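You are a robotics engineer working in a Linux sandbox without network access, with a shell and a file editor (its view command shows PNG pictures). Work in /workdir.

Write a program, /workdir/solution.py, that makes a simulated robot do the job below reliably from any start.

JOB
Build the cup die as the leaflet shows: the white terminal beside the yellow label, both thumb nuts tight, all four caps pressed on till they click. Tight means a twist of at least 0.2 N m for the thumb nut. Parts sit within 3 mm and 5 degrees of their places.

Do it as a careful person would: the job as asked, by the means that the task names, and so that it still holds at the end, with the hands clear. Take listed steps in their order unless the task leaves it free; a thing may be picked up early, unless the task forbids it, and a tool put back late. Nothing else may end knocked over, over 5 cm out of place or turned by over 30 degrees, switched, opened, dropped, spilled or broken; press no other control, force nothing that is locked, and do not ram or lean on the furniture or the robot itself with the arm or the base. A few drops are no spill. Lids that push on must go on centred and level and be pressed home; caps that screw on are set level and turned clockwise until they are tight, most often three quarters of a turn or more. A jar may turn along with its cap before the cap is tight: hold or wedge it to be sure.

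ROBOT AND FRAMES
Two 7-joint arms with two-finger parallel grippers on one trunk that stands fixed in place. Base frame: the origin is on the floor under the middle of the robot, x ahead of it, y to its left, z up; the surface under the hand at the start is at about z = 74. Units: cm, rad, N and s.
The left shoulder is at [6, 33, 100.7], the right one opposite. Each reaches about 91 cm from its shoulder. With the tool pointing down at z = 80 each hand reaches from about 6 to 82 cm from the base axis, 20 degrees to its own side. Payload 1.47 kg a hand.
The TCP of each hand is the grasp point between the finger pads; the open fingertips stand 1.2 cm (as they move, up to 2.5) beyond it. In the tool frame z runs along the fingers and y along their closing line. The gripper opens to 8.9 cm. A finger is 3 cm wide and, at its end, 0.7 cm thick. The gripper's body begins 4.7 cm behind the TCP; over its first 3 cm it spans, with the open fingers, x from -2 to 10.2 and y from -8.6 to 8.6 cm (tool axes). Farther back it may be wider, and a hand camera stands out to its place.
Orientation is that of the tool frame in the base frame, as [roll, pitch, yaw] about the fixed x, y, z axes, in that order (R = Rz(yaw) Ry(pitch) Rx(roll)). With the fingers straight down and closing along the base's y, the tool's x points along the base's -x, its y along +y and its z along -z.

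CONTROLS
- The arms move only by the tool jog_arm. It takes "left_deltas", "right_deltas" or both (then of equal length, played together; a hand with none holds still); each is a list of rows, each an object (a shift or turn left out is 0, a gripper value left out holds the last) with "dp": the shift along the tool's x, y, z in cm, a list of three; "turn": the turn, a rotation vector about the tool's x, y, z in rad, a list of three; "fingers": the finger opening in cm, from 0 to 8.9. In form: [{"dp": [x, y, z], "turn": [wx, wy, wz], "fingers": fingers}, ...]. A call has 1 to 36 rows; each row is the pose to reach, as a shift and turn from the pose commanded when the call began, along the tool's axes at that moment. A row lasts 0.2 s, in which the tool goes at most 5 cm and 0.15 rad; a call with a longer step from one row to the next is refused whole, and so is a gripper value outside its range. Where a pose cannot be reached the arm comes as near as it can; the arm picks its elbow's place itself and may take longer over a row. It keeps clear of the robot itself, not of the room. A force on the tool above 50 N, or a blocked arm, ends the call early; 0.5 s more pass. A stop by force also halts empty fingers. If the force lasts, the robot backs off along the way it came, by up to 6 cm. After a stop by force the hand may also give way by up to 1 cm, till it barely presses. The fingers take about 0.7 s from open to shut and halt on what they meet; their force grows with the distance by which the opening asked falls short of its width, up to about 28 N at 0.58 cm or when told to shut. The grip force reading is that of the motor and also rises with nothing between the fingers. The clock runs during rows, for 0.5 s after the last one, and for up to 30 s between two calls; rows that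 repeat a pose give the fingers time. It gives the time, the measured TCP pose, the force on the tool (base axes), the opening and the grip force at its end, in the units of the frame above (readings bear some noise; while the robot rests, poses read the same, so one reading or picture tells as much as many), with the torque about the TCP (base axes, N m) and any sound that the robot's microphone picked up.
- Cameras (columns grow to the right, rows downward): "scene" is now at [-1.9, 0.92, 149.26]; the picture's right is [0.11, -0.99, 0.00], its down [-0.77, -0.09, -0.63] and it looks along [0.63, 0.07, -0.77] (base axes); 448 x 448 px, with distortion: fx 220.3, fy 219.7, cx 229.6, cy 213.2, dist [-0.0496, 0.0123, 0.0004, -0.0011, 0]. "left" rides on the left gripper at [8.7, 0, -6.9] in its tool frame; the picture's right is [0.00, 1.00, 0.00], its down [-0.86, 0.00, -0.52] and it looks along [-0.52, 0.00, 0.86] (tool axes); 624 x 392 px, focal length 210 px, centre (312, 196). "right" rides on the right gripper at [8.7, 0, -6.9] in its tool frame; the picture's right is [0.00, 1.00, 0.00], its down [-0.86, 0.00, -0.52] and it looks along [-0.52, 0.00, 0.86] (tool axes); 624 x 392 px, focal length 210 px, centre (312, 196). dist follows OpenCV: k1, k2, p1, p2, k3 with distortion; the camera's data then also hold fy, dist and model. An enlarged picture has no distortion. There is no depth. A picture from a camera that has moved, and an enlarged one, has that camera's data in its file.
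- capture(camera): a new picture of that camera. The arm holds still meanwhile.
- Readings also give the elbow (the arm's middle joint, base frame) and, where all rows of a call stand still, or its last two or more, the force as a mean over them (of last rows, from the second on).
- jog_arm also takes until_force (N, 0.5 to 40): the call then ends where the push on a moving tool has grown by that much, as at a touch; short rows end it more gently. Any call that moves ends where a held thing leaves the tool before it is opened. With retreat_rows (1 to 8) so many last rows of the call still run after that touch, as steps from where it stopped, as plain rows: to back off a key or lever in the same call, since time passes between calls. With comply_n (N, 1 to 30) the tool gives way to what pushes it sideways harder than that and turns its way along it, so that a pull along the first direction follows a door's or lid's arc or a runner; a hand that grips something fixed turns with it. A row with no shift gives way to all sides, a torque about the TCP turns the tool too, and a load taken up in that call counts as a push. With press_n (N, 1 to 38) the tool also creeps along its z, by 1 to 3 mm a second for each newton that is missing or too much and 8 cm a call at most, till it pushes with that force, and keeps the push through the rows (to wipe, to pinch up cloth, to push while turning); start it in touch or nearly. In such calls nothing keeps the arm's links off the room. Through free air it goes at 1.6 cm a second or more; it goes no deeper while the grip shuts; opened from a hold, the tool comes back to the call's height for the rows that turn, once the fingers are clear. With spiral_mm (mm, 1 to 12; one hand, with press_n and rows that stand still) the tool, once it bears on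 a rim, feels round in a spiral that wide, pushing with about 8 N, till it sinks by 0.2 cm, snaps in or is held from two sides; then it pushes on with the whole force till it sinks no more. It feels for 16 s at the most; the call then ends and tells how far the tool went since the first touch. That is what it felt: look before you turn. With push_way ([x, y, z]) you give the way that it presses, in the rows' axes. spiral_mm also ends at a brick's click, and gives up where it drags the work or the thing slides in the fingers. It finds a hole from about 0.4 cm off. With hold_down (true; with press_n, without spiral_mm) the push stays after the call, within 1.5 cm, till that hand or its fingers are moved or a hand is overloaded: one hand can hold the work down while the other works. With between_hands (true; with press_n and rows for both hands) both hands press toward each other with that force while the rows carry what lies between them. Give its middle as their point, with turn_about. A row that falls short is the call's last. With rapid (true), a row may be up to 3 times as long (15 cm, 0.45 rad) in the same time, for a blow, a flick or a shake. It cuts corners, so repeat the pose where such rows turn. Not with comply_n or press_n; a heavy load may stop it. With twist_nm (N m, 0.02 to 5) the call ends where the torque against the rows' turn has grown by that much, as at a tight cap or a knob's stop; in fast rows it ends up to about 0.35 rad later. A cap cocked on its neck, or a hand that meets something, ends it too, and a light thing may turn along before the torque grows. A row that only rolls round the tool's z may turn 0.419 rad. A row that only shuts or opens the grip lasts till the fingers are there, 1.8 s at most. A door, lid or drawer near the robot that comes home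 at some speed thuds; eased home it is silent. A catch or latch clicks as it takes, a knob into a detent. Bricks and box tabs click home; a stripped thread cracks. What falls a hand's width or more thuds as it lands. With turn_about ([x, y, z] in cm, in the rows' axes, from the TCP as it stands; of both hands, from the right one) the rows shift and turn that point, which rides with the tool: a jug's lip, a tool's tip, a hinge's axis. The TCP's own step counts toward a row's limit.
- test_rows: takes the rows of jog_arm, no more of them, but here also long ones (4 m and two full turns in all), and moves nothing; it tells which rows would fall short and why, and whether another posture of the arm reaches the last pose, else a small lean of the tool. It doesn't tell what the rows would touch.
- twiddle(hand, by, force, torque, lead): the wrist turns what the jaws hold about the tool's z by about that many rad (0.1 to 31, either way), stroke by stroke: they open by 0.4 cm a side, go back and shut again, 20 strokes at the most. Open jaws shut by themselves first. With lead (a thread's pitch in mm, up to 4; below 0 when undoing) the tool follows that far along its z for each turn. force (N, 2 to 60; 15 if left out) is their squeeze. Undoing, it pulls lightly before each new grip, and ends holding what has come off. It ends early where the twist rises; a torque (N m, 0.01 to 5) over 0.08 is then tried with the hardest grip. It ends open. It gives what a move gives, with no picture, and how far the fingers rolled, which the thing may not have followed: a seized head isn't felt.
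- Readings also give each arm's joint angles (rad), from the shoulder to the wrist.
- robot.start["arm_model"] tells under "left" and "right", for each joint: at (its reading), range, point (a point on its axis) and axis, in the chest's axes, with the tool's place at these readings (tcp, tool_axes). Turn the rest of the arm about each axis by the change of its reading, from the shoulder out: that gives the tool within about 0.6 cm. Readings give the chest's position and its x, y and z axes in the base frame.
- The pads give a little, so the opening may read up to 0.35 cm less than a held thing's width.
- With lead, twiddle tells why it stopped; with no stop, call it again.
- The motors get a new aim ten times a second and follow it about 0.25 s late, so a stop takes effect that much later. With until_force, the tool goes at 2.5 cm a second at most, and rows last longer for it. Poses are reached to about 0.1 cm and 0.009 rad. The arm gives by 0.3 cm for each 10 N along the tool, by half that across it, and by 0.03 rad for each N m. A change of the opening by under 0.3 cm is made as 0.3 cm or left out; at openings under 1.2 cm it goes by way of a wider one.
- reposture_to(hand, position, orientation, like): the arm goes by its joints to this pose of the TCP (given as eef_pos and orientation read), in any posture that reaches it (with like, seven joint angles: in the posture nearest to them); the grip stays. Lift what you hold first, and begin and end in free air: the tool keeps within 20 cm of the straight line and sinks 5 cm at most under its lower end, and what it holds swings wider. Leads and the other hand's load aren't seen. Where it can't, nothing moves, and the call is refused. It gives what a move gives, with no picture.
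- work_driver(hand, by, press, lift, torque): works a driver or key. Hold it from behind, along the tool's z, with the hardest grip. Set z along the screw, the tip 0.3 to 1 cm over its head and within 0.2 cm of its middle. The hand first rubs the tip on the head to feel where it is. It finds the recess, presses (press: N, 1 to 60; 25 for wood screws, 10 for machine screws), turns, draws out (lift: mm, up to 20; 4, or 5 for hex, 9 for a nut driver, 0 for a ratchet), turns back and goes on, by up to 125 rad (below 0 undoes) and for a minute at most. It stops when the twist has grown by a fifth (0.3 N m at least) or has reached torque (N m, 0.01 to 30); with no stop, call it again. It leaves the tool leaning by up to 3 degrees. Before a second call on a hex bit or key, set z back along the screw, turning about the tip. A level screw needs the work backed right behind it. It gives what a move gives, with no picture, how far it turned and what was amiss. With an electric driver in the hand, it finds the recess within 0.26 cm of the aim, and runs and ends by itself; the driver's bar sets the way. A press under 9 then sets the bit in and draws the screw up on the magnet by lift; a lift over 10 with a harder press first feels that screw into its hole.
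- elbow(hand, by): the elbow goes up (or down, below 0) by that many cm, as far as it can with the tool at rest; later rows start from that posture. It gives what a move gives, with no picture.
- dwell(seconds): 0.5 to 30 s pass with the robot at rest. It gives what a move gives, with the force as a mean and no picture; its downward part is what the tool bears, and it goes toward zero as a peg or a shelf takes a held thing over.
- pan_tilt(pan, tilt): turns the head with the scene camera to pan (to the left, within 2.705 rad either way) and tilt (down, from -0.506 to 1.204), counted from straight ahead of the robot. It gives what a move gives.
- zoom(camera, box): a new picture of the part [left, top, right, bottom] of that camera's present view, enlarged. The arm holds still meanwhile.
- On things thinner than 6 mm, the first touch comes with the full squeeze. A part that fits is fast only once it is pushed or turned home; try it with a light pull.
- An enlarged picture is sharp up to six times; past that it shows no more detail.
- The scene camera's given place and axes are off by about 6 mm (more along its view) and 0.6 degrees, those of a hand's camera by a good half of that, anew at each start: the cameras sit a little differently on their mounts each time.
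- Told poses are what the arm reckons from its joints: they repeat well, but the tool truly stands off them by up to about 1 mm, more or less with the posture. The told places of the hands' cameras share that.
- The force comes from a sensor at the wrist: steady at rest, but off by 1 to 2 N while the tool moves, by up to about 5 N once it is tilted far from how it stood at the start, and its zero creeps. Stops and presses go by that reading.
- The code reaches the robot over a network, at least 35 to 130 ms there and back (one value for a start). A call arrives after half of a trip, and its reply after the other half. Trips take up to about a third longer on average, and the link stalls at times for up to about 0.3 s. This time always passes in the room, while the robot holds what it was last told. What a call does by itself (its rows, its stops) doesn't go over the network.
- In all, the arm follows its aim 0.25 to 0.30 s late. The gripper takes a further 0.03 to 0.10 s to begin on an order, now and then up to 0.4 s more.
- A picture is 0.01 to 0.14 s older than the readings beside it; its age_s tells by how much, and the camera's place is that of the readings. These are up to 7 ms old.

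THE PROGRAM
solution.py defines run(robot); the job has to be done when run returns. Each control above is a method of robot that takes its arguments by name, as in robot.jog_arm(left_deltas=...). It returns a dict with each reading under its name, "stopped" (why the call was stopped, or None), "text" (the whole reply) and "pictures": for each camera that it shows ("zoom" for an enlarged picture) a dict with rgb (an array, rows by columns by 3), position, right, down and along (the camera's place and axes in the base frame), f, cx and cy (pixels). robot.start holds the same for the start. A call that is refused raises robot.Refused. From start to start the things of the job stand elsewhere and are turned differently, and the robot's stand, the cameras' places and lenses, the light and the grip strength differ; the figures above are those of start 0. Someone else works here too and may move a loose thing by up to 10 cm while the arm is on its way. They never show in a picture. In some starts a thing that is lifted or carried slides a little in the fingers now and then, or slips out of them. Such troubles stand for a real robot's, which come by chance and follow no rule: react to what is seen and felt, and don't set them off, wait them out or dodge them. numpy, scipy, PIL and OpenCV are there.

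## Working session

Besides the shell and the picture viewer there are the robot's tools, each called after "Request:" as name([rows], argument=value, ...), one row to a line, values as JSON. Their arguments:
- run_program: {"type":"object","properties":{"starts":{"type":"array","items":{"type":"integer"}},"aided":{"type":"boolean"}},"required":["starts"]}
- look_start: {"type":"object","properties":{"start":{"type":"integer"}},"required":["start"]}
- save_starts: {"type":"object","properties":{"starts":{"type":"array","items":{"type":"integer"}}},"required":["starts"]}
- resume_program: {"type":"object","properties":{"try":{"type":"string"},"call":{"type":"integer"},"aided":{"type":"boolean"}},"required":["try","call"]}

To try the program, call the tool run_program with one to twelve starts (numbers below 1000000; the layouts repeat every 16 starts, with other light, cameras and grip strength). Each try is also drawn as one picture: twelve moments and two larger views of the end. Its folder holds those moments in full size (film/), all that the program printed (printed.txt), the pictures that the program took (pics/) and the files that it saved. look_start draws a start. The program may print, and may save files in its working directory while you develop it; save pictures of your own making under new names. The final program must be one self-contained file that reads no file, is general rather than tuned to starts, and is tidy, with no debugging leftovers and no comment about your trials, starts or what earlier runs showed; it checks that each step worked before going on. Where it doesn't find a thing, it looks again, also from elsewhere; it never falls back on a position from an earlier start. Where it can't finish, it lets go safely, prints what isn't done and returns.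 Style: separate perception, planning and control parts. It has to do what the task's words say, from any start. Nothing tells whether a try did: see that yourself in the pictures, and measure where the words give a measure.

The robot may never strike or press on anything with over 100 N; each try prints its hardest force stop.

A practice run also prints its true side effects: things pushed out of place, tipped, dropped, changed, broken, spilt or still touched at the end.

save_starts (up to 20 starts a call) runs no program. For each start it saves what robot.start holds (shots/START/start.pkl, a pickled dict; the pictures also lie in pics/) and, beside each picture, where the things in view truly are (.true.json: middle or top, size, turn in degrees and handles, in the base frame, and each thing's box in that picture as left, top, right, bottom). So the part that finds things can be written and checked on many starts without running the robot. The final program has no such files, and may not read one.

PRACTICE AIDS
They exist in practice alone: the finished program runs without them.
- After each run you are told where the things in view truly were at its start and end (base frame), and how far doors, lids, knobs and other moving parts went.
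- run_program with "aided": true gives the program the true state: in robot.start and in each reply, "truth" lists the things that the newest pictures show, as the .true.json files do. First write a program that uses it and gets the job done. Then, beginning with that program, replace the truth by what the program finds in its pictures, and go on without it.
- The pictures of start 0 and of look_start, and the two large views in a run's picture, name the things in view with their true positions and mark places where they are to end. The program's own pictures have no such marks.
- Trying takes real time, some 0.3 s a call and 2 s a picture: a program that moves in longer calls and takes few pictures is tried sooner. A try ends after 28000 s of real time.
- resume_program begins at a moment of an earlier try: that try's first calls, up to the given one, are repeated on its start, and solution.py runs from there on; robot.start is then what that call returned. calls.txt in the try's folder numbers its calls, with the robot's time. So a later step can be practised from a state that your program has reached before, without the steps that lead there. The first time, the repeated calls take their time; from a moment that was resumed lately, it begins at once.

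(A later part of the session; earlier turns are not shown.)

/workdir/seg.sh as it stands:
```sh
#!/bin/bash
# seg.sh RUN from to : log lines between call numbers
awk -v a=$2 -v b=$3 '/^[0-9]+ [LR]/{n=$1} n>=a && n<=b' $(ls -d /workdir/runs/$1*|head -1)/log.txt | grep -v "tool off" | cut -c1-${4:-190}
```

Request:
run_program(starts=[16,19,21,26,28,35])

```text
start 16: the program ran to its end; ended at 1875 s after 564 calls; force stops 0; side effects: none; picture: runs/034_start16/film.png
truly, at the start (base frame, cm): insulating plate middle [40.0, 31.1, 75.1], turned -17.0 degrees; heater plate middle [59.4, 36.0, 75.8], turned -90.0 degrees; cavity block middle [68.7, 46.0, 76.3], turned 79.0 degrees; punch plate middle [74.5, 8.0, 75.8], turned -90.0 degrees; ejector plug middle [43.1, -7.2, 75.0], turned 165.0 degrees; cup punch middle [64.8, 22.4, 78.7], turned 134.0 degrees; draw ring middle [65.5, 3.5, 75.7], turned -90.0 degrees; guide pillar middle [73.5, -14.5, 80.7], turned -90.0 degrees; rubber spring middle [66.0, -13.5, 77.5], turned -90.0 degrees; ejector plug middle [49.5, -17.0, 76.2], turned -90.0 degrees; cup punch middle [65.5, 11.5, 78.7], turned -90.0 degrees; draw ring middle [65.5, -4.7, 75.7], turned -90.0 degrees; guide pillar middle [73.5, -21.5, 80.7], turned -90.0 degrees; rubber spring middle [75.9, -26.3, 77.5], turned -176.0 degrees; thumb nut middle [49.5, -22.5, 76.0], turned 90.0 degrees; punch cap middle [60.0, -9.6, 76.0], turned 60.0 degrees
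truly, at the end (base frame, cm): insulating plate middle [39.9, 31.1, 75.1], turned -17.0 degrees; heater plate middle [56.5, 35.8, 75.8], turned 76.0 degrees; cavity block middle [65.4, 31.6, 76.3], turned 48.0 degrees; punch plate middle [74.5, 8.0, 75.8], turned -90.0 degrees; ejector plug middle [43.1, -7.2, 75.0], turned 165.0 degrees; cup punch middle [64.8, 22.4, 78.7], turned 134.0 degrees; draw ring middle [65.5, 3.5, 75.7], turned -90.0 degrees; guide pillar middle [73.5, -14.5, 80.7], turned -90.0 degrees; rubber spring middle [66.0, -13.5, 77.5], turned -90.0 degrees; ejector plug middle [49.5, -17.0, 76.2], turned -90.0 degrees; cup punch middle [65.5, 11.5, 78.7], turned -90.0 degrees; draw ring middle [65.5, -4.7, 75.7], turned -90.0 degrees; guide pillar middle [73.5, -21.5, 80.7], turned -90.0 degrees; rubber spring middle [75.9, -26.3, 77.5], turned -176.0 degrees; thumb nut middle [36.1, -4.5, 74.8], turned -172.0 degrees; punch cap middle [60.0, -9.6, 76.0], turned 60.0 degrees
heater plate flip upset in 2 seen [-0. -0. -1.] righted in 2
cavity block flip upset in 2 seen [-0. -0. -1.] righted in 2
thumb nut flip upset in 2 seen [ 0.  0. -1.] righted in 2
pillar cap flip upset in 2 seen [ 0.  0. -1.] righted in 2
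punch cap flip upset in 1 seen [-0.  0. -1.] righted in 2
cavity block edge MISHAP lost @ 551
done 0 real 2671 0 mishaps

start 19: the program ran to its end; ended at 1510 s after 458 calls; force stops 0; side effects: none; picture: runs/034_start19/film.png
truly, at the start (base frame, cm): insulating plate middle [46.1, 24.2, 75.6], turned 67.0 degrees; heater plate middle [62.6, 35.5, 75.8], turned -97.0 degrees; cavity block middle [72.9, 23.4, 76.3], turned 81.0 degrees; punch plate middle [74.5, -2.0, 75.8], turned -90.0 degrees; ejector plug middle [49.5, -21.5, 76.2], turned -90.0 degrees; cup punch middle [65.5, 9.0, 78.7], turned -90.0 degrees; draw ring middle [65.5, -6.5, 75.7], turned -90.0 degrees; guide pillar middle [73.5, -24.5, 80.7], turned -90.0 degrees; rubber spring middle [66.0, -23.5, 77.5], turned -90.0 degrees; ejector plug middle [49.5, -27.0, 76.2], turned -90.0 degrees; cup punch middle [41.5, 2.0, 77.5], turned 175.0 degrees; draw ring middle [35.6, -6.6, 74.5], turned -164.0 degrees; guide pillar middle [73.5, -31.5, 80.7], turned -90.0 degrees; rubber spring middle [81.6, -35.5, 75.5], turned 94.0 degrees; thumb nut middle [49.5, -32.5, 76.0], turned 90.0 degrees; punch cap middle [55.1, -20.1, 76.0], turned 63.0 degrees
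truly, at the end (base frame, cm): insulating plate middle [46.1, 24.2, 75.6], turned 67.0 degrees; heater plate middle [26.3, 17.4, 74.6], turned 147.0 degrees; cavity block middle [72.8, 23.5, 76.3], turned 80.0 degrees; punch plate middle [74.5, -2.0, 75.8], turned -90.0 degrees; ejector plug middle [49.5, -21.5, 76.2], turned -90.0 degrees; cup punch middle [65.5, 9.0, 78.7], turned -90.0 degrees; draw ring middle [65.5, -6.5, 75.7], turned -90.0 degrees; guide pillar middle [73.5, -24.5, 80.7], turned -90.0 degrees; rubber spring middle [66.0, -23.5, 77.5], turned -90.0 degrees; ejector plug middle [49.5, -27.0, 76.2], turned -90.0 degrees; cup punch middle [41.5, 2.0, 77.5], turned 175.0 degrees; draw ring middle [35.6, -6.6, 74.5], turned -164.0 degrees; guide pillar middle [73.5, -31.5, 80.7], turned -90.0 degrees; rubber spring middle [81.6, -35.5, 75.5], turned 94.0 degrees; thumb nut middle [49.5, -32.5, 76.0], turned 90.0 degrees; punch cap middle [38.2, -16.7, 74.8], turned -69.0 degrees
heater plate flip MISHAP lost @ 92
cavity block flip MISHAP the left hand didn't get to its goal (stopped in row 8 (left hand): the held thing left the tool; the commanded pose is now the measured one) @ 113
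thumb nut flip upset in 2 seen [ 0. -0. -1.] righted in 2
pillar cap flip upset in 2 seen [-0.  0. -1.] righted in 2
punch cap flip upset in 2 seen [-0. -0. -1.] righted in 2
heater plate edge MISHAP the right hand didn't get to its goal (stopped in row 6 (right hand): the held thing left the tool; the commanded pose is now the measured one) @ 433
done 0 real 2140 0 mishaps

start 21: the program ran to its end; ended at 1087 s after 346 calls; force stops 0; side effects: none; picture: runs/034_start21/film.png
truly, at the start (base frame, cm): insulating plate middle [38.3, 15.0, 74.4], turned 98.0 degrees; heater plate middle [59.4, 21.0, 75.8], turned -90.0 degrees; cavity block middle [75.1, 28.0, 76.3], turned 71.0 degrees; punch plate middle [74.5, -7.0, 75.8], turned -90.0 degrees; ejector plug middle [53.4, -26.2, 76.2], turned -3.0 degrees; cup punch middle [65.5, 4.0, 78.7], turned -90.0 degrees; draw ring middle [65.5, -11.5, 75.7], turned -90.0 degrees; guide pillar middle [73.5, -29.5, 80.7], turned -90.0 degrees; rubber spring middle [42.6, -20.0, 76.3], turned -96.0 degrees; ejector plug middle [49.5, -32.0, 76.2], turned -90.0 degrees; cup punch middle [41.2, -13.1, 77.5], turned 93.0 degrees; draw ring middle [65.5, -19.7, 75.7], turned -90.0 degrees; guide pillar middle [73.5, -36.5, 80.7], turned -90.0 degrees; rubber spring middle [79.9, -39.5, 76.3], turned 143.0 degrees; thumb nut middle [49.5, -37.5, 76.0], turned 90.0 degrees; punch cap middle [61.1, -24.8, 76.0], turned -5.0 degrees
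truly, at the end (base frame, cm): insulating plate middle [38.3, 15.0, 74.4], turned 98.0 degrees; heater plate middle [41.2, -8.6, 76.1], turned -36.0 degrees; cavity block middle [66.0, -36.1, 76.3], turned 75.0 degrees; punch plate middle [74.5, -7.0, 75.8], turned -90.0 degrees; ejector plug middle [53.4, -26.2, 76.2], turned -3.0 degrees; cup punch middle [65.5, 4.0, 78.7], turned -90.0 degrees; draw ring middle [65.5, -11.5, 75.7], turned -90.0 degrees; guide pillar middle [73.5, -29.5, 80.7], turned -90.0 degrees; rubber spring middle [42.6, -20.0, 76.3], turned -96.0 degrees; ejector plug middle [49.5, -32.0, 76.2], turned -90.0 degrees; cup punch middle [41.0, -13.4, 77.5], turned 91.0 degrees; draw ring middle [65.5, -19.7, 75.7], turned -90.0 degrees; guide pillar middle [73.5, -36.5, 80.7], turned -90.0 degrees; rubber spring middle [79.9, -39.5, 76.3], turned 143.0 degrees; thumb nut middle [49.5, -37.5, 76.0], turned 90.0 degrees; punch cap middle [61.1, -24.8, 76.0], turned -5.0 degrees
heater plate flip MISHAP the heater plate flipped isn't where it was @ 79
cavity block flip upset in 2 seen [-0. -0. -1.] righted in 2
thumb nut flip upset in 2 seen [-0.  0. -1.] righted in 2
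pillar cap flip MISHAP the right hand didn't get to its goal (it fell short) @ 311
and the right hand didn't get to its goal (it fell short)
punch cap flip MISHAP the punch cap flipped isn't in the fingers as it was @ 325
and the robot refused a call (it found no way there; nothing moved)
cavity block edge MISHAP the robot refused a call (it found no way there; nothing moved) @ 335
and the robot refused a call (it found no way there; nothing moved)
done 0 real 1661 0 mishaps

start 26: the program ran to its end; ended at 1977 s after 547 calls; force stops 0; side effects: none; picture: runs/034_start26/film.png
truly, at the start (base frame, cm): insulating plate middle [45.2, 22.9, 75.4], turned 86.0 degrees; heater plate middle [59.4, 16.0, 75.8], turned -90.0 degrees; cavity block middle [73.8, 17.9, 76.3], turned 25.0 degrees; punch plate middle [74.5, -12.0, 75.8], turned -90.0 degrees; ejector plug middle [42.4, -16.0, 75.0], turned -51.0 degrees; cup punch middle [49.2, 6.7, 78.7], turned -7.0 degrees; draw ring middle [65.5, -16.5, 75.7], turned -90.0 degrees; guide pillar middle [73.5, -34.5, 80.7], turned -90.0 degrees; rubber spring middle [66.0, -33.5, 77.5], turned -90.0 degrees; ejector plug middle [49.5, -37.0, 76.2], turned -90.0 degrees; cup punch middle [40.3, 4.9, 77.5], turned -169.0 degrees; draw ring middle [65.5, -24.7, 75.7], turned -90.0 degrees; guide pillar middle [73.5, -41.5, 80.7], turned -90.0 degrees; rubber spring middle [83.0, -45.0, 75.5], turned -96.0 degrees; thumb nut middle [49.5, -42.5, 76.0], turned 90.0 degrees; punch cap middle [57.5, -31.5, 76.0], turned 90.0 degrees
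truly, at the end (base frame, cm): insulating plate middle [45.1, 22.9, 75.3], turned 87.0 degrees; heater plate middle [23.3, 21.4, 74.6], turned -41.0 degrees; cavity block middle [38.7, -5.2, 75.1], turned 107.0 degrees; punch plate middle [74.5, -12.0, 75.8], turned -90.0 degrees; ejector plug middle [42.4, -16.0, 75.0], turned -51.0 degrees; cup punch middle [49.2, 6.7, 78.7], turned -7.0 degrees; draw ring middle [65.5, -16.5, 75.7], turned -90.0 degrees; guide pillar middle [73.5, -34.5, 80.7], turned -90.0 degrees; rubber spring middle [66.0, -33.5, 77.5], turned -90.0 degrees; ejector plug middle [49.5, -37.0, 76.2], turned -90.0 degrees; cup punch middle [40.4, 5.0, 77.5], turned -170.0 degrees; draw ring middle [65.5, -24.7, 75.7], turned -90.0 degrees; guide pillar middle [73.5, -41.5, 80.7], turned -90.0 degrees; rubber spring middle [83.0, -45.0, 75.5], turned -96.0 degrees; thumb nut middle [52.0, -32.4, 76.0], turned 146.0 degrees; punch cap middle [57.5, -31.5, 76.0], turned 90.0 degrees
heater plate flip MISHAP lost @ 91
cavity block flip MISHAP the robot refused a call (it found no way there; nothing moved) @ 201
thumb nut flip MISHAP the thumb nut isn't in the fingers as it was @ 307
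and the thumb nut has slipped
pillar cap flip MISHAP the pillar cap flipped is out of reach @ 324
punch cap flip MISHAP the punch cap isn't where it was @ 430
cavity block edge upset in 1 seen [-0. -1. -0.] righted in 0
done 0 real 2964 0 mishaps

start 28: the program ran to its end; ended at 1739 s after 504 calls; force stops 0; side effects: none; picture: runs/034_start28/film.png
truly, at the start (base frame, cm): insulating plate middle [51.6, 27.1, 75.6], turned -143.0 degrees; heater plate middle [66.5, 32.5, 75.8], turned -88.0 degrees; cavity block middle [81.3, 38.0, 76.3], turned -170.0 degrees; punch plate middle [79.5, 3.0, 75.8], turned -90.0 degrees; ejector plug middle [45.1, 2.0, 75.0], turned -91.0 degrees; cup punch middle [67.0, 19.3, 78.7], turned -7.0 degrees; draw ring middle [44.9, -4.2, 74.5], turned -29.0 degrees; guide pillar middle [78.5, -19.5, 80.7], turned -90.0 degrees; rubber spring middle [71.0, -18.5, 77.5], turned -90.0 degrees; ejector plug middle [54.5, -22.0, 76.2], turned -90.0 degrees; cup punch middle [70.5, 6.5, 78.7], turned -90.0 degrees; draw ring middle [70.5, -9.7, 75.7], turned -90.0 degrees; guide pillar middle [78.5, -26.5, 80.7], turned -90.0 degrees; rubber spring middle [73.5, -28.4, 77.5], turned 157.0 degrees; thumb nut middle [54.5, -27.5, 76.0], turned 90.0 degrees; punch cap middle [62.5, -16.5, 76.0], turned 90.0 degrees
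truly, at the end (base frame, cm): insulating plate middle [51.6, 27.1, 75.6], turned -143.0 degrees; heater plate middle [65.0, 34.7, 75.8], turned -55.0 degrees; cavity block middle [81.2, 38.3, 76.3], turned -168.0 degrees; punch plate middle [79.5, 3.0, 75.8], turned -90.0 degrees; ejector plug middle [45.1, 2.0, 75.0], turned -91.0 degrees; cup punch middle [67.0, 19.3, 78.7], turned -7.0 degrees; draw ring middle [44.9, -4.2, 74.5], turned -29.0 degrees; guide pillar middle [78.5, -19.5, 80.7], turned -90.0 degrees; rubber spring middle [71.0, -18.5, 77.5], turned -90.0 degrees; ejector plug middle [54.5, -22.0, 76.2], turned -90.0 degrees; cup punch middle [70.5, 6.5, 78.7], turned -90.0 degrees; draw ring middle [70.5, -9.7, 75.7], turned -90.0 degrees; guide pillar middle [78.5, -26.5, 80.7], turned -90.0 degrees; rubber spring middle [73.5, -28.4, 77.5], turned 157.0 degrees; thumb nut middle [41.5, -14.1, 74.8], turned -27.0 degrees; punch cap middle [39.9, 9.3, 74.8], turned 178.0 degrees
heater plate flip upset in 2 seen [-0. -0. -1.] righted in 2
cavity block flip MISHAP the fingers didn't close on the cavity block flipped @ 151
thumb nut flip upset in 2 seen [-0. -0. -1.] righted in 2
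pillar cap flip upset in 2 seen [-0.  0. -1.] righted in 2
punch cap flip upset in 2 seen [ 0. -0. -1.] righted in 2
heater plate edge MISHAP the left hand didn't get to its goal (stopped in row 11 (left hand): the held thing left the tool; the commanded pose is now the measured one) @ 480
done 0 real 2415 0 mishaps

start 35: the program ran to its end; ended at 1760 s after 536 calls; force stops 0; side effects: none; picture: runs/034_start35/film.png
truly, at the start (base frame, cm): insulating plate middle [46.1, 24.2, 75.6], turned 67.0 degrees; heater plate middle [62.6, 35.5, 75.8], turned -97.0 degrees; cavity block middle [72.9, 23.4, 76.3], turned 81.0 degrees; punch plate middle [74.5, -2.0, 75.8], turned -90.0 degrees; ejector plug middle [49.5, -21.5, 76.2], turned -90.0 degrees; cup punch middle [65.5, 9.0, 78.7], turned -90.0 degrees; draw ring middle [65.5, -6.5, 75.7], turned -90.0 degrees; guide pillar middle [73.5, -24.5, 80.7], turned -90.0 degrees; rubber spring middle [66.0, -23.5, 77.5], turned -90.0 degrees; ejector plug middle [49.5, -27.0, 76.2], turned -90.0 degrees; cup punch middle [41.5, 2.0, 77.5], turned 175.0 degrees; draw ring middle [35.6, -6.6, 74.5], turned -164.0 degrees; guide pillar middle [73.5, -31.5, 80.7], turned -90.0 degrees; rubber spring middle [81.6, -35.5, 75.5], turned 94.0 degrees; thumb nut middle [49.5, -32.5, 76.0], turned 90.0 degrees; punch cap middle [55.1, -20.1, 76.0], turned 63.0 degrees
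truly, at the end (base frame, cm): insulating plate middle [46.3, 24.2, 75.7], turned 69.0 degrees; heater plate middle [41.0, 6.0, 77.8], turned 149.0 degrees; cavity block middle [42.7, 19.5, 76.6], turned 155.0 degrees; punch plate middle [74.5, -2.0, 75.8], turned -90.0 degrees; ejector plug middle [49.5, -21.5, 76.2], turned -90.0 degrees; cup punch middle [65.5, 9.0, 78.7], turned -90.0 degrees; draw ring middle [65.5, -6.5, 75.7], turned -90.0 degrees; guide pillar middle [73.5, -24.5, 80.7], turned -90.0 degrees; rubber spring middle [66.0, -23.5, 77.5], turned -90.0 degrees; ejector plug middle [49.5, -27.0, 76.2], turned -90.0 degrees; cup punch middle [41.4, 1.7, 77.5], turned -180.0 degrees; draw ring middle [32.7, -0.6, 74.5], turned -148.0 degrees; guide pillar middle [73.5, -31.5, 80.7], turned -90.0 degrees; rubber spring middle [81.6, -35.5, 75.5], turned 94.0 degrees; thumb nut middle [49.5, -32.5, 76.0], turned 90.0 degrees; punch cap middle [64.0, 24.4, 76.0], turned 180.0 degrees
heater plate flip MISHAP lost @ 92
cavity block flip MISHAP lost @ 174
thumb nut flip MISHAP the right hand didn't get to its goal (stopped in row 6 (right hand): the held thing left the tool; the commanded pose is now the measured one) @ 218
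pillar cap flip MISHAP the right hand didn't get to its goal (stopped in row 30 (right hand): the held thing left the tool; the commanded pose is now the measured one) @ 260
punch cap flip upset in 2 seen [ 0. -0. -1.] righted in 2
heater plate edge MISHAP lost @ 494
done 0 real 2703 0 mishaps
```

```bash
cd /workdir; ./seg.sh 034_start19 52 116 170 | grep -v "r f8.9 p"; echo; ./seg.sh 034_start21 52 80 170| grep -v "r f8.9 p"
```

```text
   refine heater plate flipped merit 0.90 at [62.66 35.55 75.86] lean 179.6
54 L 5r f6.6 p[63.12 34.35 78.54] F[0.1 0. -0.3] w6.61
   refine heater plate flipped merit 0.86 at [62.67 35.56 75.85] lean 179.6
56 L 3r p[63.24 34.38 78.44] F[0.4 -0.3 -0.4] w6.61
57 L 2r until_=5 p[63.2 34.38 78.2 ] F[-0.2 -0.2 -0.3] w6.61
58 L 1r f0.0 p[63.21 34.36 78.2 ] F[-0.1 -0.5 -0.4] w5.21
   held 0.91 d[-0.04 0. 0.09] turn[-0.1 0.2 0.1]
   plan_put p[36.04 8.9 84.55] head 150 tilt -45 c14.4 2.5s
60 L 21r p[52.98 41.76 86.73] F[-0.5 0.2 -3.6] w5.21
61 L 21r p[35.91 8.95 86.32] F[-0.4 -0.3 -3.3] w5.21
   held 0.84 d[0.02 0.01 0.1 ] turn[-0.1 -0.7 0.1]
63 L 3r p[36.14 8.86 86.57] F[-0.2 -0.7 -3. ] w5.21
64 L 13r until_=4 p[36.1 8.84 84.57] F[-0.4 -0.2 -3.2] w5.21 STOP 9: touch
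65 L 1r f6.0 p[36.1 8.83 84.59] F[-0.5 -0.2 -0.6] w5.97
   plan_pick None 0.5s
   plan_drag [34.3 10.57 92.86] [3.7 -1.53 0. ]
66 L 10r p[36.12 8.85 95.72] F[-0.5 -0.3 -0.4] w5.97
67 L 1r f0.0 p[36.13 8.85 95.71] F[-0.6 -0.4 -0.6] w0.00
68 L 17r p[35. 10.19 97.39] F[0.2 -0.1 -0.2] w0.00
69 L 10r until_=3 p[35.11 10.14 94.87] F[-0.4 0. -0.6] w0.00
70 L 15r press_=12 p[38.85 8.62 87.08] F[-0.2 -0.1 -0.2] w0.00
71 L 4r until_=15 p[38.82 8.66 88.13] F[-0.3 -0.1 -0.3] w0.00
   locate[sight_die] die share 0.69 d[-0.01 0.16 0. ] turn[0. 0. 0.1]
   review missing ['heater plate'] 5s
   search heater plate [26.27 17.5 74.65] lean 0 56.6s
82 L 19r p[28.59 16.53 85.55] F[0.3 -0.2 -0.7] w8.89
   search heater plate [26.31 17.55 74.65] lean 0 30.2s
   scrutinise heater plate True 61s
TEST dragged
=== MISHAP lost (checkpoint 92, real 421s)
93 L 4r until_=15 p[26.49 22.97 98.4 ] F[0.2 0.2 -0.8] w8.89
94 L 19r p[27.73 14.97 85.46] F[0.5 -0.3 -0.9] w8.89
   locate[sight_die] die share 0.69 d[-0. -0.02 0. ] turn[0. -0. 0.1]
   review missing [] 16s
=== TEST cavity block flip (checkpoint 104, real 465s)
   plan_pick left cost 17.9 direct False p[72.79 22.42 78.4 ] head -99 tilt 45 hold [0.08 0. 1.41] 2.2s
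   refine cavity block flipped merit 0.90 at [72.97 23.45 76.36] lean 179.9
107 L 5r f6.6 p[72.84 22.34 79.54] F[0.3 -0.1 -0.5] w6.57
   refine cavity block flipped merit 0.91 at [72.98 23.46 76.36] lean 180.0
109 L 3r p[72.85 22.32 79.46] F[0.1 -0.5 -0.4] w6.57
110 L 4r until_=5 p[72.84 22.34 78.3 ] F[0.5 -0.6 -0.5] w6.57
111 L 1r f0.0 p[72.85 22.38 78.45] F[0.9 -0.3 1.8] w5.21
   held 0.92 d[0. 0.01 0.04] turn[0. -0.1 -0. ]
   plan_put p[35.78 23.04 84.52] head 150 tilt -45 c15.1 1.4s
113 L 20r p[70.41 26.83 81.97] F[0.2 -0.4 -0.9] w0.00 STOP 8: the held thing left the tool
=== MISHAP the left hand didn't get to its goal (stopped in row 8 (left hand): the held thing left the tool; the commanded pose is now the measured one) (checkpoint 113, 
114 L 1r f0.0 p[70.41 26.83 81.98] F[0.3 -0.4 -1.1] w0.00
115 L 4r until_=15 p[70.39 26.82 82.96] F[0.1 -0.6 -0.7] w0.00

52 L repostu p[29.95 52.03 104.13] F[0.1 -0.2 0.3] w8.88
   refine heater plate flipped merit 0.92 at [59.44 20.97 75.72] lean 179.3
55 R 5r f6.6 p[60.02 19.97 78.49] F[0. -0.7 -0.9] w6.61
   refine heater plate flipped merit 0.86 at [59.41 20.97 75.66] lean 179.7
57 R 3r p[59.88 19.97 78.38] F[0.5 -0.9 -0.6] w6.61
58 R 2r until_=5 p[59.91 19.99 78.05] F[0.7 -0.7 -0.4] w6.61
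59 R 1r f0.0 p[59.92 19.91 78.03] F[0.2 -0.9 -0.5] w5.21
   held 0.90 d[-0.01 -0.01 0.03] turn[-0. -0. 0.]
   plan_put p[32.38 -0.33 84.51] head -45 tilt -45 c14.1 1.5s
61 R 31r p[32.28 -0.31 86.61] F[0.2 0.5 -3. ] w5.21
   held 0.92 d[-0.02 -0. 0.08] turn[-0.1 -0.2 0.1]
63 R 3r p[32.31 -0.34 86.52] F[0.2 0.5 -2.8] w5.21
64 R 13r until_=4 p[32.31 -0.4 84.48] F[-0.1 -0.2 -3.2] w5.21 STOP 10: touch
65 R 1r f6.0 p[32.32 -0.38 84.51] F[0. 0.4 0.1] w5.96
   plan_pick right cost 7.1 direct False p[35.92 -3.93 84.56] head 135 tilt -45 hold [-1.55 -0. 3.03] 0.5s
66 R 22r p[33.79 -1.99 99.46] F[-0.3 -0.1 0.1] w5.96
   refine heater plate flipped merit 0.05 at [33.94 -2.52 83.51] lean 90.0
69 R 19r p[31.96 -2.92 104.28] F[-0.2 -0.2 -0.5] w8.85
   search heater plate flipped [41.35 -8.7 75.24] lean 178 63.9s
   scrutinise heater plate flipped False 79s
=== MISHAP the heater plate flipped isn't where it was (checkpoint 79, real 356s)
80 R 4r until_=15 p[34.78 -7.86 107.32] F[-0.4 0.3 -0.7] w8.85
```

```bash
cd /workdir && for s in 16 19 21 26 28 35; do echo "== $s"; grep -v "r f8.9 p\|tool off" runs/034_start$s/log.txt | awk '/TEST (heater|cavity)/{on=1} /TEST (thumb|pillar|punch)/{on=0} on' | grep -E "TEST|MISHAP|plan_p|plan_drag|merit 0.[0-6]|held 0.[0-7]|scrutin" | cut -c1-130 | sed 's/ (checkpoint/ (/; s/, real.*//; s/ [0-9.]*s$//; s/hold.*//; s/direct//; s/plate flipped/F/; s/block flipped/F/' ; done | head -n 190
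```

```text
== 16
=== TEST heater plate flip ( 51
   plan_pick left cost 20.2  False p[60.38 35.17 78.33] head 90 tilt 44 
   plan_put p[58.06 34.66 83.63] head -90 tilt -45 c12.9
   plan_pick left cost 6.9  False p[58.01 29.77 85.55] head 90 tilt -45 
   plan_put p[55.42 36.86 77.99] head 120 tilt 45 c2.4
   plan_pick left cost 0.1  True p[56.45 35.37 77.58] head 120 tilt -0 
   scrutinise heater F True
TEST upset in 2
=== TEST upset ( 86
   scrutinise heater plate True
   plan_pick left cost 18.3  False p[55.55 36.98 77.99] head 119 tilt 45 
   plan_put p[55.93 33.75 85.51] head 90 tilt -45 c12.8
   plan_pick left cost 6.9  False p[56.08 38.32 85.55] head -90 tilt -45 
   plan_put p[55.8 35. 77.92] head -105 tilt 45 c2.4
   plan_pick left cost 0.1  True p[56.22 36.7 77.58] head -105 tilt -0 
   scrutinise heater plate True
=== TEST cavity block flip ( 143
   plan_pick left cost 17.9  False p[68.78 44.88 78.24] head -101 tilt 45 
   plan_put p[66.03 34.06 85.55] head -90 tilt -45 c13.2
   held 0.74 d[-0.02 -0.04 0.05] turn[0.2 -1.6 -0.1]
   plan_pick left cost 6.9  False p[66.07 29.95 85.55] head 90 tilt -45 
   plan_put p[67.67 34.97 78.22] head 105 tilt 45 c2.5
   plan_pick left cost 0.1  True p[68.13 33.26 77.83] head 105 tilt -0 
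   scrutinise cavity F True
TEST upset in 2
=== TEST upset ( 178
   scrutinise cavity block True
   plan_pick left cost 17.9  False p[67.64 34.97 78.25] head 105 tilt 45 
   plan_put p[65.92 29.96 85.56] head 90 tilt -45 c12.8
   plan_pick left cost 6.9  False p[66. 34.08 85.55] head -90 tilt -45 
   held 0.74 d[0.04 -0.01 0.01] turn[-0. -0.7 0.1]
   plan_put p[67.7 34.87 78.31] head 105 tilt 45 c2.5
   plan_pick left cost 0.1  True p[68.24 33.28 77.83] head 105 tilt -0 
   scrutinise cavity block True
=== TEST cavity block edge ( 501
   plan_pick left cost 17.9  False p[67.75 35.02 78.24] head 104 tilt 45 
   plan_put p[65.93 29.93 85.65] head 90 tilt -45 c12.8
   plan_pick left cost 6.9  False p[66.02 34.01 85.55] head -90 tilt -45 
   scrutinise cavity F True
   plan_pick None
   plan_drag [66.09 31.87 93.9 ] [-3.7 -1.53 0. ]
   scrutinise cavity block True
TEST dragged
=== MISHAP lost ( 551
== 19
=== TEST heater plate flip ( 51
   plan_pick left cost 18.1  False p[63.02 34.43 78.14] head -97 tilt 45 
   plan_put p[36.04 8.9 84.55] head 150 tilt -45 c14.4
   plan_pick None
   plan_drag [34.3 10.57 92.86] [3.7 -1.53 0. ]
   scrutinise heater plate True
TEST dragged
=== MISHAP lost ( 92
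=== TEST cavity block flip ( 104
   plan_pick left cost 17.9  False p[72.79 22.42 78.4 ] head -99 tilt 45 
   plan_put p[35.78 23.04 84.52] head 150 tilt -45 c15.1
=== MISHAP the left hand didn't get to its goal (stopped in row 8 (left hand): the held thing left the tool; the commanded pose is
   scrutinise cavity block True
=== TEST heater plate edge ( 423
   plan_pick right cost 18.4  False p[26.97 16.62 76.97] head -33 tilt 45 
   plan_put p[36.25 8.72 84.48] head 150 tilt -45 c13.2
=== MISHAP the right hand didn't get to its goal (stopped in row 6 (right hand): the held thing left the tool; the commanded pose 
   scrutinise heater plate True
== 21
=== TEST heater plate flip ( 51
   plan_pick right cost 18.1  False p[59.99 19.96 78.21] head -90 tilt 45 
   plan_put p[32.38 -0.33 84.51] head -45 tilt -45 c14.1
   plan_pick right cost 7.1  False p[35.92 -3.93 84.56] head 135 tilt -45 
   refine heater F merit 0.05 at [33.94 -2.52 83.51] lean 90.0
   scrutinise heater F False
=== MISHAP the heater F isn't where it was ( 79
   scrutinise heater plate True
=== TEST cavity block flip ( 101
   plan_pick left cost 18.1  False p[74.84 27.01 78.46] head -109 tilt 45 
   plan_put p[51.45 14.55 85.72] head 135 tilt -45 c14.8
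   plan_pick right cost 7.1  False p[48.56 17.53 85.76] head -45 tilt -45 
   plan_put p[65.72 -35.17 78.4 ] head -105 tilt 45 c6.4
   plan_pick right cost 4.4  True p[65.38 -36.23 78.5 ] head 75 tilt -30 
   scrutinise cavity F True
TEST upset in 2
=== TEST upset ( 143
   scrutinise cavity block True
   plan_pick right cost 18.5  False p[65.72 -34.9 78.44] head -105 tilt 45 
   plan_put p[66.01 -31.95 85.74] head -90 tilt -45 c13.8
   plan_pick right cost 6.9  False p[66.01 -36.07 85.76] head 90 tilt -45 
   plan_put p[65.75 -37.09 78.4 ] head -105 tilt 45 c3.2
   plan_pick right cost 1.6  True p[65.35 -38.58 78.05] head 75 tilt -0 
   scrutinise cavity block True
=== TEST cavity block edge ( 332
   plan_pick right cost 18.3  False p[65.8 -37.09 79.65] head -105 tilt 45 
=== MISHAP the robot refused a call (it found no way there; nothing moved) ( 335
   plan_put p[56.02 -37.96 78.1 ] head -90 tilt 60 c24.0
   plan_put p[48.02 -27.85 78.22] head -90 tilt 55 c25.0
   plan_put p[48.02 -27.73 78.31] head -90 tilt 50 c26.3
== 26
=== TEST heater plate flip ( 51
   plan_pick left cost 19.8  False p[60.02 20.79 78.16] head 90 tilt 45 
   plan_put p[36.08 14.86 88.28] head 150 tilt -45 c13.9
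   plan_pick None
   plan_drag [33.74 15.38 92.9 ] [3.7 -1.53 0. ]
   scrutinise heater plate True
TEST dragged
=== MISHAP lost ( 91
=== TEST cavity block flip ( 103
   plan_pick left cost 17.9  False p[72.92 17.47 78.45] head -155 tilt 45 
   scrutinise cavity F True
   plan_pick left cost 17.9  False p[72.91 17.43 78.44] head -155 tilt 45 
   held 0.77 d[-0.09 0.01 0.08] turn[0. -0.1 -0.1]
   plan_put p[37.54 -5.45 84.51] head 135 tilt -45 c15.2
   plan_pick right cost 7.1  False p[34.49 -2.59 84.55] head -45 tilt -45 
   scrutinise cavity F True
   plan_pick right cost 6.9  False p[34.53 -2.5 84.54] head -45 tilt -45 
   refine cavity F merit 0.65 at [35.95 -3.88 83.37] lean 89.9
   held 0.70 d[-0. 0.01 0.01] turn[0.1 -0.1 -0.1]
   plan_put p[36.52 -4.87 77.22] head -60 tilt 45 c2.6
   plan_pick right cost 0.2  True p[35.61 -3.3 76.84] head -60 tilt -0 
   scrutinise cavity F True
TEST upset in 2
=== TEST upset ( 166
   scrutinise cavity block True
   plan_pick right cost 18.5  False p[36.48 -4.78 77.24] head -60 tilt 45 
   plan_put p[34.53 -2.52 84.63] head -45 tilt -45 c12.8
=== MISHAP the robot refused a call (it found no way there; nothing moved) ( 201
   plan_put p[37.47 -5.48 84.63] head 135 tilt -45 c12.7
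=== TEST cavity block edge ( 453
   plan_pick right cost 6.8  False p[37.45 -5.35 84.55] head 135 tilt -45 
   scrutinise cavity F True
   plan_pick right cost 7.7  False p[37.56 -2.36 86.62] head -135 tilt -45 
   plan_put p[38.81 -7.06 78.91] head -75 tilt 45 c2.5
   plan_pick right cost 0.2  True p[37.79 -3.3 78.6 ] head -75 tilt -0 
   scrutinise cavity block edge True
TEST upset in 1
=== TEST upset ( 485
   scrutinise cavity block True
   plan_pick None
   plan_drag [38.07 -4.06 79.28] [3.7 -1.53 0. ]
   scrutinise cavity block True
TEST dragged
   plan_pick right cost 0.2  True p[38.86 -5.95 76.83] head 107 tilt -0 
   scrutinise cavity block True
== 28
=== TEST heater plate flip ( 51
   plan_pick left cost 19.0  False p[67.12 33.54 77.84] head 92 tilt 45 
   plan_put p[63.89 37.67 85.42] head 90 tilt -45 c13.2
   plan_pick left cost 6.9  False p[64.09 42.35 85.4 ] head -90 tilt -45 
   plan_put p[67.19 30.62 77.92] head 135 tilt 45 c3.7
   plan_pick left cost 0.6  True p[68.53 29.4 77.43] head 135 tilt 0 
   scrutinise heater F True
TEST upset in 2
=== TEST upset ( 86
   scrutinise heater plate True
   plan_pick left cost 17.9  False p[67.11 30.67 77.84] head 135 tilt 45 
   plan_put p[63.88 37.73 85.29] head 90 tilt -45 c13.3
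   plan_pick left cost 6.9  False p[63.98 42.31 85.4 ] head -90 tilt -45 
   plan_put p[65.18 34.64 77.81] head 135 tilt 45 c3.2
   plan_pick left cost 0.5  True p[65.51 34.6 77.43] head -45 tilt -0 
   scrutinise heater plate True
=== TEST cavity block flip ( 143
   plan_pick left cost 23.3  False p[85.78 38.96 78.09] head -174 tilt 44 
=== MISHAP the fingers didn't close on the cavity F ( 151
   scrutinise cavity block False
   scrutinise cavity block True
=== TEST heater plate edge ( 471
   plan_pick left cost 18.1  False p[66.4 33.57 78.21] head 136 tilt 45 
   plan_put p[63.86 37.34 85.44] head 90 tilt -45 c13.2
=== MISHAP the left hand didn't get to its goal (stopped in row 11 (left hand): the held thing left the tool; the commanded pose i
   scrutinise heater plate True
== 35
=== TEST heater plate flip ( 51
   plan_pick left cost 18.0  False p[63.05 34.27 78.08] head -97 tilt 45 
   plan_put p[35.99 8.83 84.36] head 150 tilt -45 c14.4
   plan_pick None
   plan_drag [34.3 10.54 92.79] [3.7 -1.53 0. ]
   scrutinise heater plate True
TEST dragged
=== MISHAP lost ( 92
=== TEST cavity block flip ( 104
   plan_pick left cost 17.9  False p[72.67 22.26 78.33] head -99 tilt 45 
   plan_put p[35.76 22.97 84.4 ] head 150 tilt -45 c15.1
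   plan_pick None
   plan_drag [34.01 24.01 92.79] [3.7 -1.53 0. ]
   refine insulating plate merit 0.47 at [46.17 24.17 75.59] lean 0.6
   scrutinise cavity block True
TEST dragged
=== MISHAP lost ( 174
   scrutinise insulating plate True
=== TEST heater plate edge ( 423
   plan_pick right cost 18.5  False p[25.29 14.37 76.89] head -25 tilt 45 
   held 0.76 d[0.03 0. -0.03] turn[0. -0.9 0. ]
```

```bash
cd /workdir && ./seg.sh 034_start21 290 346 200 | grep -v "search\|locate\|review"; echo; ./seg.sh 034_start26 188 212 200; cat src/f_kin.py
```

```text
290 R 1r f3.5 p[41.04 2.5 77.3 ] F[0.1 0. 0. ] w3.44 j3=2.0
   plan_pick right cost 1.6 direct True p[41.76 2.15 77.14] head -105 tilt -0 hold [0. -0. 3.03] 0.7s
291 R 36r f8.9 p[40.34 2.31 89.85] F[-0.6 -0.4 -0.7] w8.88 j3=2.4
293 R 16r f8.9 p[44.03 -4.39 84.94] F[-0.7 -0.9 -0.6] w8.88 j3=2.4
295 R 16r f8.9 p[40.09 0.63 90.68] F[-0.6 -0.5 -0.8] w8.88 j3=2.3
297 R 16r f8.9 p[34.97 4.56 81.4 ] F[-0.2 -0.3 -0.2] w8.88 j3=2.3
299 R 16r f8.9 p[41.94 0.72 89.81] F[-0.8 -0.3 -0.3] w8.88 j3=2.3
   scrutinise thumb nut True 54s
=== TEST pillar cap flip (checkpoint 300, real 1505s)
   plan_pick right cost 21.1 direct False p[57.39 -37.74 78.27] head 75 tilt -20 hold [-0.28 0. 1.53] 7.5s
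301 R 17r f8.9 p[57.17 -37.85 83.12] F[-0.4 -0.8 -0.6] w8.88 j3=2.2
   refine pillar cap flipped merit 0.95 at [57.6 -36.98 76.12] lean 179.9
303 R 5r f3.9 p[57.34 -37.74 79.85] F[-0.4 -0.1 -0.7] w3.89 j3=2.2
   refine pillar cap flipped merit 0.94 at [57.6 -36.97 76.12] lean 179.9
305 R 3r p[57.34 -37.74 79.75] F[-0.6 -0.4 -0.6] w3.89 j3=2.2
306 R 4r until_=5 p[57.33 -37.76 78.33] F[-0.5 0. -0.3] w3.89 j3=2.3
307 R 1r f0.0 p[57.33 -37.76 78.33] F[-0.4 -0.2 0. ] w2.49 j3=2.3
   held 0.86 d[-0.01 0. 0.02] turn[-0. 0.4 0. ]
   plan_put p[45.89 13.97 77.96] head 180 tilt 65 c23.6 0.9s
   plan_put p[45.99 13.97 78.08] head 180 tilt 60 c24.6 1.1s
   plan_put p[46.16 13.48 78.19] head -165 tilt 55 c25.8 1.5s
   plan_put p[32.72 -12.75 77.08] head 135 tilt 50 c26.9 1.8s
   plan_put p[33.15 -18.58 77.19] head 120 tilt 45 c27.2 1.6s
309 R 22r p[36.6 -19.07 81.97] F[-0.5 -0.4 -1. ] w2.49 j3=2.7 | right hand out of reach, approached as far as the arm can: row 19 (row 19: the arm would meet the robot's body; short by 2.2 cm and 0.07
310 R 21r p[36.5 -19.02 81.98] F[-0.4 -0.3 -0.7] w2.49 j3=2.7 | right hand out of reach, approached as far as the arm can: row 1 (row 1: the arm would meet the robot's body; short by 1.5 cm and 0.122 
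311 R 25r p[36.53 -18.92 81.99] F[-0.3 -0.4 -0.9] w2.49 j3=2.6 | right hand out of reach, approached as far as the arm can: row 1 (row 1: the arm would meet the robot's body; short by 0.7 cm and 0.052
=== MISHAP the right hand didn't get to its goal (it fell short) (checkpoint 311, real 1558s)
312 R 4r until_=15 p[36.55 -18.92 82.88] F[-0.7 -0.2 -0.8] w2.49 j3=2.6
   plan_put p[45.89 13.97 77.96] head 180 tilt 65 c23.6 1.1s
   plan_put p[45.99 13.97 78.08] head 180 tilt 60 c24.6 1.1s
   plan_put p[46.16 13.48 78.19] head -165 tilt 55 c25.8 1.1s
   plan_put p[32.72 -12.75 77.08] head 135 tilt 50 c26.9 1.9s
   plan_put p[34.45 -21.59 77.19] head -75 tilt 45 c27.2 2.5s
313 R 19r p[36.17 -18.67 82.39] F[-0.2 -0.2 -0.9] w2.49 j3=2.5 | right hand out of reach, approached as far as the arm can: row 3 (row 3: the arm would meet the robot's body; short by 2.1 cm and 0.14 
314 R 19r p[36.16 -18.69 82.39] F[-0.7 0. -1.1] w2.49 j3=2.5 | right hand out of reach, approached as far as the arm can: row 1 (row 1: the arm would meet the robot's body; short by 0.7 cm and 0.122 r
315 R 25r p[36.2 -18.59 82.37] F[-0.9 -0.1 -0.4] w2.49 j3=2.5 | right hand out of reach, approached as far as the arm can: row 1 (row 1: the arm would meet the robot's body; short by 0.6 cm and 0.052 
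=== TEST punch cap flip (checkpoint 315, real 1577s)
   plan_pick right cost 24.5 direct False p[58.01 -30.8 78.28] head -120 tilt -20 hold [-0.28 0. 1.54] 3.0s
316 R 26r p[36.2 -18.6 82.37] F[-0.6 -0.3 -0.6] w2.49 j3=2.5 | right hand out of reach, approached as far as the arm can: row 2 (row 2: the arm would meet the robot's body; short by 0.7 cm and 0.07 ra
317 R 25r f8.9 p[36.2 -18.6 82.37] F[-0.6 -0.3 -0.6] w2.49 j3=2.5 | right hand out of reach, approached as far as the arm can: row 1 (row 1: the arm would meet the robot's body; short by 0.5 cm and 0.
318 R 19r f8.9 p[57.86 -30.78 83.31] F[-0.7 0. -0.1] w8.88
   refine punch cap flipped merit 0.92 at [57.56 -31.58 76.1 ] lean 179.5
320 R 5r f3.2 p[57.86 -30.93 79.84] F[-0.5 0. -0.4] w3.16
   refine punch cap flipped merit 0.85 at [57.48 -31.63 75.99] lean 179.4
322 R 3r p[57.76 -30.94 79.52] F[-0.6 -0.1 -0.3] w3.16
323 R 4r until_=5 p[57.78 -30.91 78.15] F[-0.9 0. -0.2] w3.16
324 R 1r f0.0 p[57.78 -30.91 78.17] F[-0.9 0. 0.2] w1.79
=== MISHAP the punch cap flipped isn't in the fingers as it was (checkpoint 325, real 1597s)
326 R 4r until_=15 p[57.8 -30.92 79.13] F[-0.7 0.1 -0.8] w1.79
   plan_put p[56.02 -37.96 78.1 ] head -90 tilt 60 c23.9 0.8s
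   plan_put p[48.02 -27.85 78.22] head -90 tilt 55 c25.0 0.9s
   plan_put p[48.02 -27.73 78.31] head -90 tilt 50 c26.3 1.6s
327 R 22r until_=15 p[57.79 -30.92 89.18] F[-0.7 0. -0.8] w1.79
328 R 6r p[59.01 -30.85 101.81] F[-0.4 0.4 -0.7] w1.79
330 R 24r p[34.68 -50.89 86.3 ] F[-0.7 -0.2 -0.7] w1.79
331 R 23r p[30.01 -52.02 104.03] F[-0.7 -0.3 -0.7] w1.79 j3=-0.8
=== TEST cavity block edge (checkpoint 332, real 1624s)
   plan_pick right cost 18.3 direct False p[65.8 -37.09 79.65] head -105 tilt 45 hold [-0.77 0. 2.26] 1.6s
334 R 4r p[30.01 -52.02 104.03] F[-0.5 -0.5 -0.6] w1.79 j3=-0.8
=== MISHAP the robot refused a call (it found no way there; nothing moved) (checkpoint 335, real 1630s)
336 R 4r until_=15 p[30. -52. 105.04] F[-0.6 -0.3 -0.6] w1.79 j3=-0.8
   plan_put p[56.02 -37.96 78.1 ] head -90 tilt 60 c24.0 1.9s
   plan_put p[48.02 -27.85 78.22] head -90 tilt 55 c25.0 1.9s
   plan_put p[48.02 -27.73 78.31] head -90 tilt 50 c26.3 2.4s
338 R 6r p[30. -52.01 104.16] F[-0.5 -0.3 -0.1] w1.79 j3=-0.8
340 R 1r f0.0 p[30. -52.02 104.17] F[-0.7 0. -0.2] w1.79 j3=-0.8
341 R 31r until_=4 p[30.01 -52.02 89.11] F[-0.7 -0.4 -0.7] w1.79 j3=-1.6
342 R 31r until_=4 p[29.98 -51.92 77.26] F[-0.6 -0.3 -0.6] w1.79 j3=-2.0 STOP 26: touch
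343 R 1r f2.6 p[29.99 -51.92 77.27] F[-0.6 -0.2 -0.4] w2.60 j3=-2.0
344 R 22r until_=15 p[30.04 -52. 87.35] F[-0.6 -0.3 -0.6] w2.60 j3=-1.6
345 R 7r p[32.18 -53.69 102.06] F[-0.4 0.2 -0.7] w2.60
346 R repostu p[30.03 -51.98 104.11] F[-0.7 -0.1 -0.7] w2.60
=== end (checkpoint 346, real 1661s)

189 R 34r f8.9 p[36.44 -4.77 82. ] F[0. -1.1 -0.3] w8.88 j3=1.4
   refine cavity block merit 0.90 at [36. -3.93 75.21] lean 179.9
191 R 5r f6.6 p[36.52 -4.8 78.34] F[-0.1 -0.5 0.4] w6.56 j3=1.3
   refine cavity block merit 0.92 at [35.98 -3.89 75.21] lean 179.8
193 R 3r p[36.57 -4.8 78.37] F[0. -0.8 -0.1] w6.56 j3=1.3
194 R 4r until_=5 p[36.56 -4.82 77.3 ] F[-0.2 -0.6 0. ] w6.56 j3=1.3
195 R 1r f0.0 p[36.54 -4.8 77.33] F[0.2 0.1 -0.2] w5.20 j3=1.3
   held 0.91 d[0.02 -0. -0.04] turn[-0.1 -0.2 0.1]
   plan_put p[34.53 -2.52 84.63] head -45 tilt -45 c12.8 1.5s
197 R 22r until_=15 p[36.61 -4.74 87.36] F[0.1 -0.3 -5. ] w5.20 j3=1.6
198 R 6r p[38.18 -3.31 101.54] F[0. -0.4 -4.9] w5.20 j3=1.9
200 R 34r p[30. -51.96 104.29] F[0.5 0.1 -4.7] w5.20 j3=2.4
=== MISHAP the robot refused a call (it found no way there; nothing moved) (checkpoint 201, real 1032s)
202 R 4r until_=15 p[30.04 -51.95 105.29] F[0.2 -0.3 -5.2] w5.20 j3=2.4
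   plan_put p[37.47 -5.48 84.63] head 135 tilt -45 c12.7 1.4s
203 R 30r p[37.43 -5.5 86.5 ] F[0.3 -0.4 -5. ] w5.20 j3=1.3
   held 0.85 d[-0.02 -0.01 0.02] turn[-0.1 -0.2 0.2]
205 R 3r p[37.61 -5.5 86.68] F[0. -0.6 -5. ] w5.20 j3=1.3
206 R 13r until_=4 p[37.56 -5.43 84.52] F[0.2 -0.4 -3.3] w5.20 j3=1.3 STOP 10: touch
207 R 1r f6.0 p[37.57 -5.42 84.53] F[-0.1 -0.5 0.1] w5.96 j3=1.3
208 R 21r p[34.16 -4.35 105.49] F[0.5 -0.5 0.1] w5.96 j3=2.0
209 R 21r f8.9 p[28.77 -2.54 102.89] F[0.2 -0.5 0. ] w8.88 j3=2.2
211 R 14r f8.9 p[38.9 -12.2 99.51] F[-0.3 -0.6 0.2] w8.88 j3=2.0
# ======================================================================================
# Planning
# ======================================================================================


class Arm:
    """Kinematics of one arm, solved with the elbow straight up."""

    FREE = [0, 1, 3, 4, 5, 6]

    def __init__(self, model, chest):
        self.rest = np.array(model["at"])
        self.limits = np.array(model["range"])
        self.points = apply(chest, model["point"])
        self.axes = unit(rotate(chest, model["axis"]))
        self.tool = chest @ pose_from_axes(model["tcp"], model["tool_axes"])
        self.shoulder = self.points[1]
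        self.sense = np.sign(self.axes[0][2])

    def forward(self, joints):
        """Tool pose, joint places and joint axes for each row of joint angles."""
        frame = np.broadcast_to(np.eye(4), (len(joints), 4, 4))
        points, axes = [], []
        for point, axis, angle in zip(self.points, self.axes, (joints - self.rest).T):
            points.append(place(frame, point))
            axes.append(frame[:, :3, :3] @ axis)
            frame = frame @ (pose(point) @ spin(axis, angle) @ pose(-point))
        return frame @ self.tool, np.stack(points, 1), np.stack(axes, 1)

    def solve(self, tools):
        """Joint angles, whether they reach each tool pose within the limits, and the joints' places."""
        tools = tools.reshape(-1, 4, 4)
        wrist = origin(tools) - 22 * tools[:, :3, 2] - self.shoulder
        azimuth = np.arctan2(wrist[:, 1], wrist[:, 0])
        joints = np.tile([0, 0.3, 0, 1.7, 0, 1.1, 0.0], (len(tools), 1))
        joints[:, 0] = self.sense * azimuth
        joints[:, 6] = self.sense * wrap(azimuth + np.pi - lean_and_heading(tools)[1])
        for _ in range(16):
            now, points, axes = self.forward(joints)
            error = np.c_[(origin(tools) - origin(now)) / 30, turn_of(tools @ inverse(now))]
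            effect = np.concatenate([np.cross(axes, origin(now)[:, None] - points) / 30, axes], -1)[:, self.FREE]
            step = np.linalg.solve(effect @ np.swapaxes(effect, 1, 2) + 1e-3 * np.eye(6), effect @ error[..., None])
            joints[:, self.FREE] += step[..., 0] / np.maximum(1, np.abs(step).max(1) / 0.4)
            joints[:, 3] = np.maximum(joints[:, 3], 0.55)
        joints[:, 6] = wrap(joints[:, 6])
        return joints, norm(error) < 2e-3, points

    def strain(self, tools, relief=None):
        """How awkward each tool pose is for the arm; infinite where it is out of reach, or where the wrist would
        stand straight, or come near the other arm's stand or the things on the table."""
        joints, reached, places = self.solve(tools)
        _, _, _, elbow, swivel, bend, roll = joints.T
        wrist, roll = places[:, 5], np.abs(roll)
        reached &= (elbow < 2.75) & (np.abs(swivel) < 2.0) & (bend > 0.2) & (roll < 2.75)
        reached &= (norm((wrist - self.shoulder * (1, -1, 1))[:, :2]) > 28) & (norm(wrist[:, :2]) > 20)
        if relief:
            reached &= wrist[:, 2] > relief.under(wrist, 5) + 10
        excess = [2 * (0.85 - elbow), 2 * (elbow - 2.5), 2 * (0.5 - bend), 1.5 * (roll - 2.2)]
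        return np.where(reached, np.maximum(excess, 0).sum(0) + 0.05 * roll, np.inf)
```

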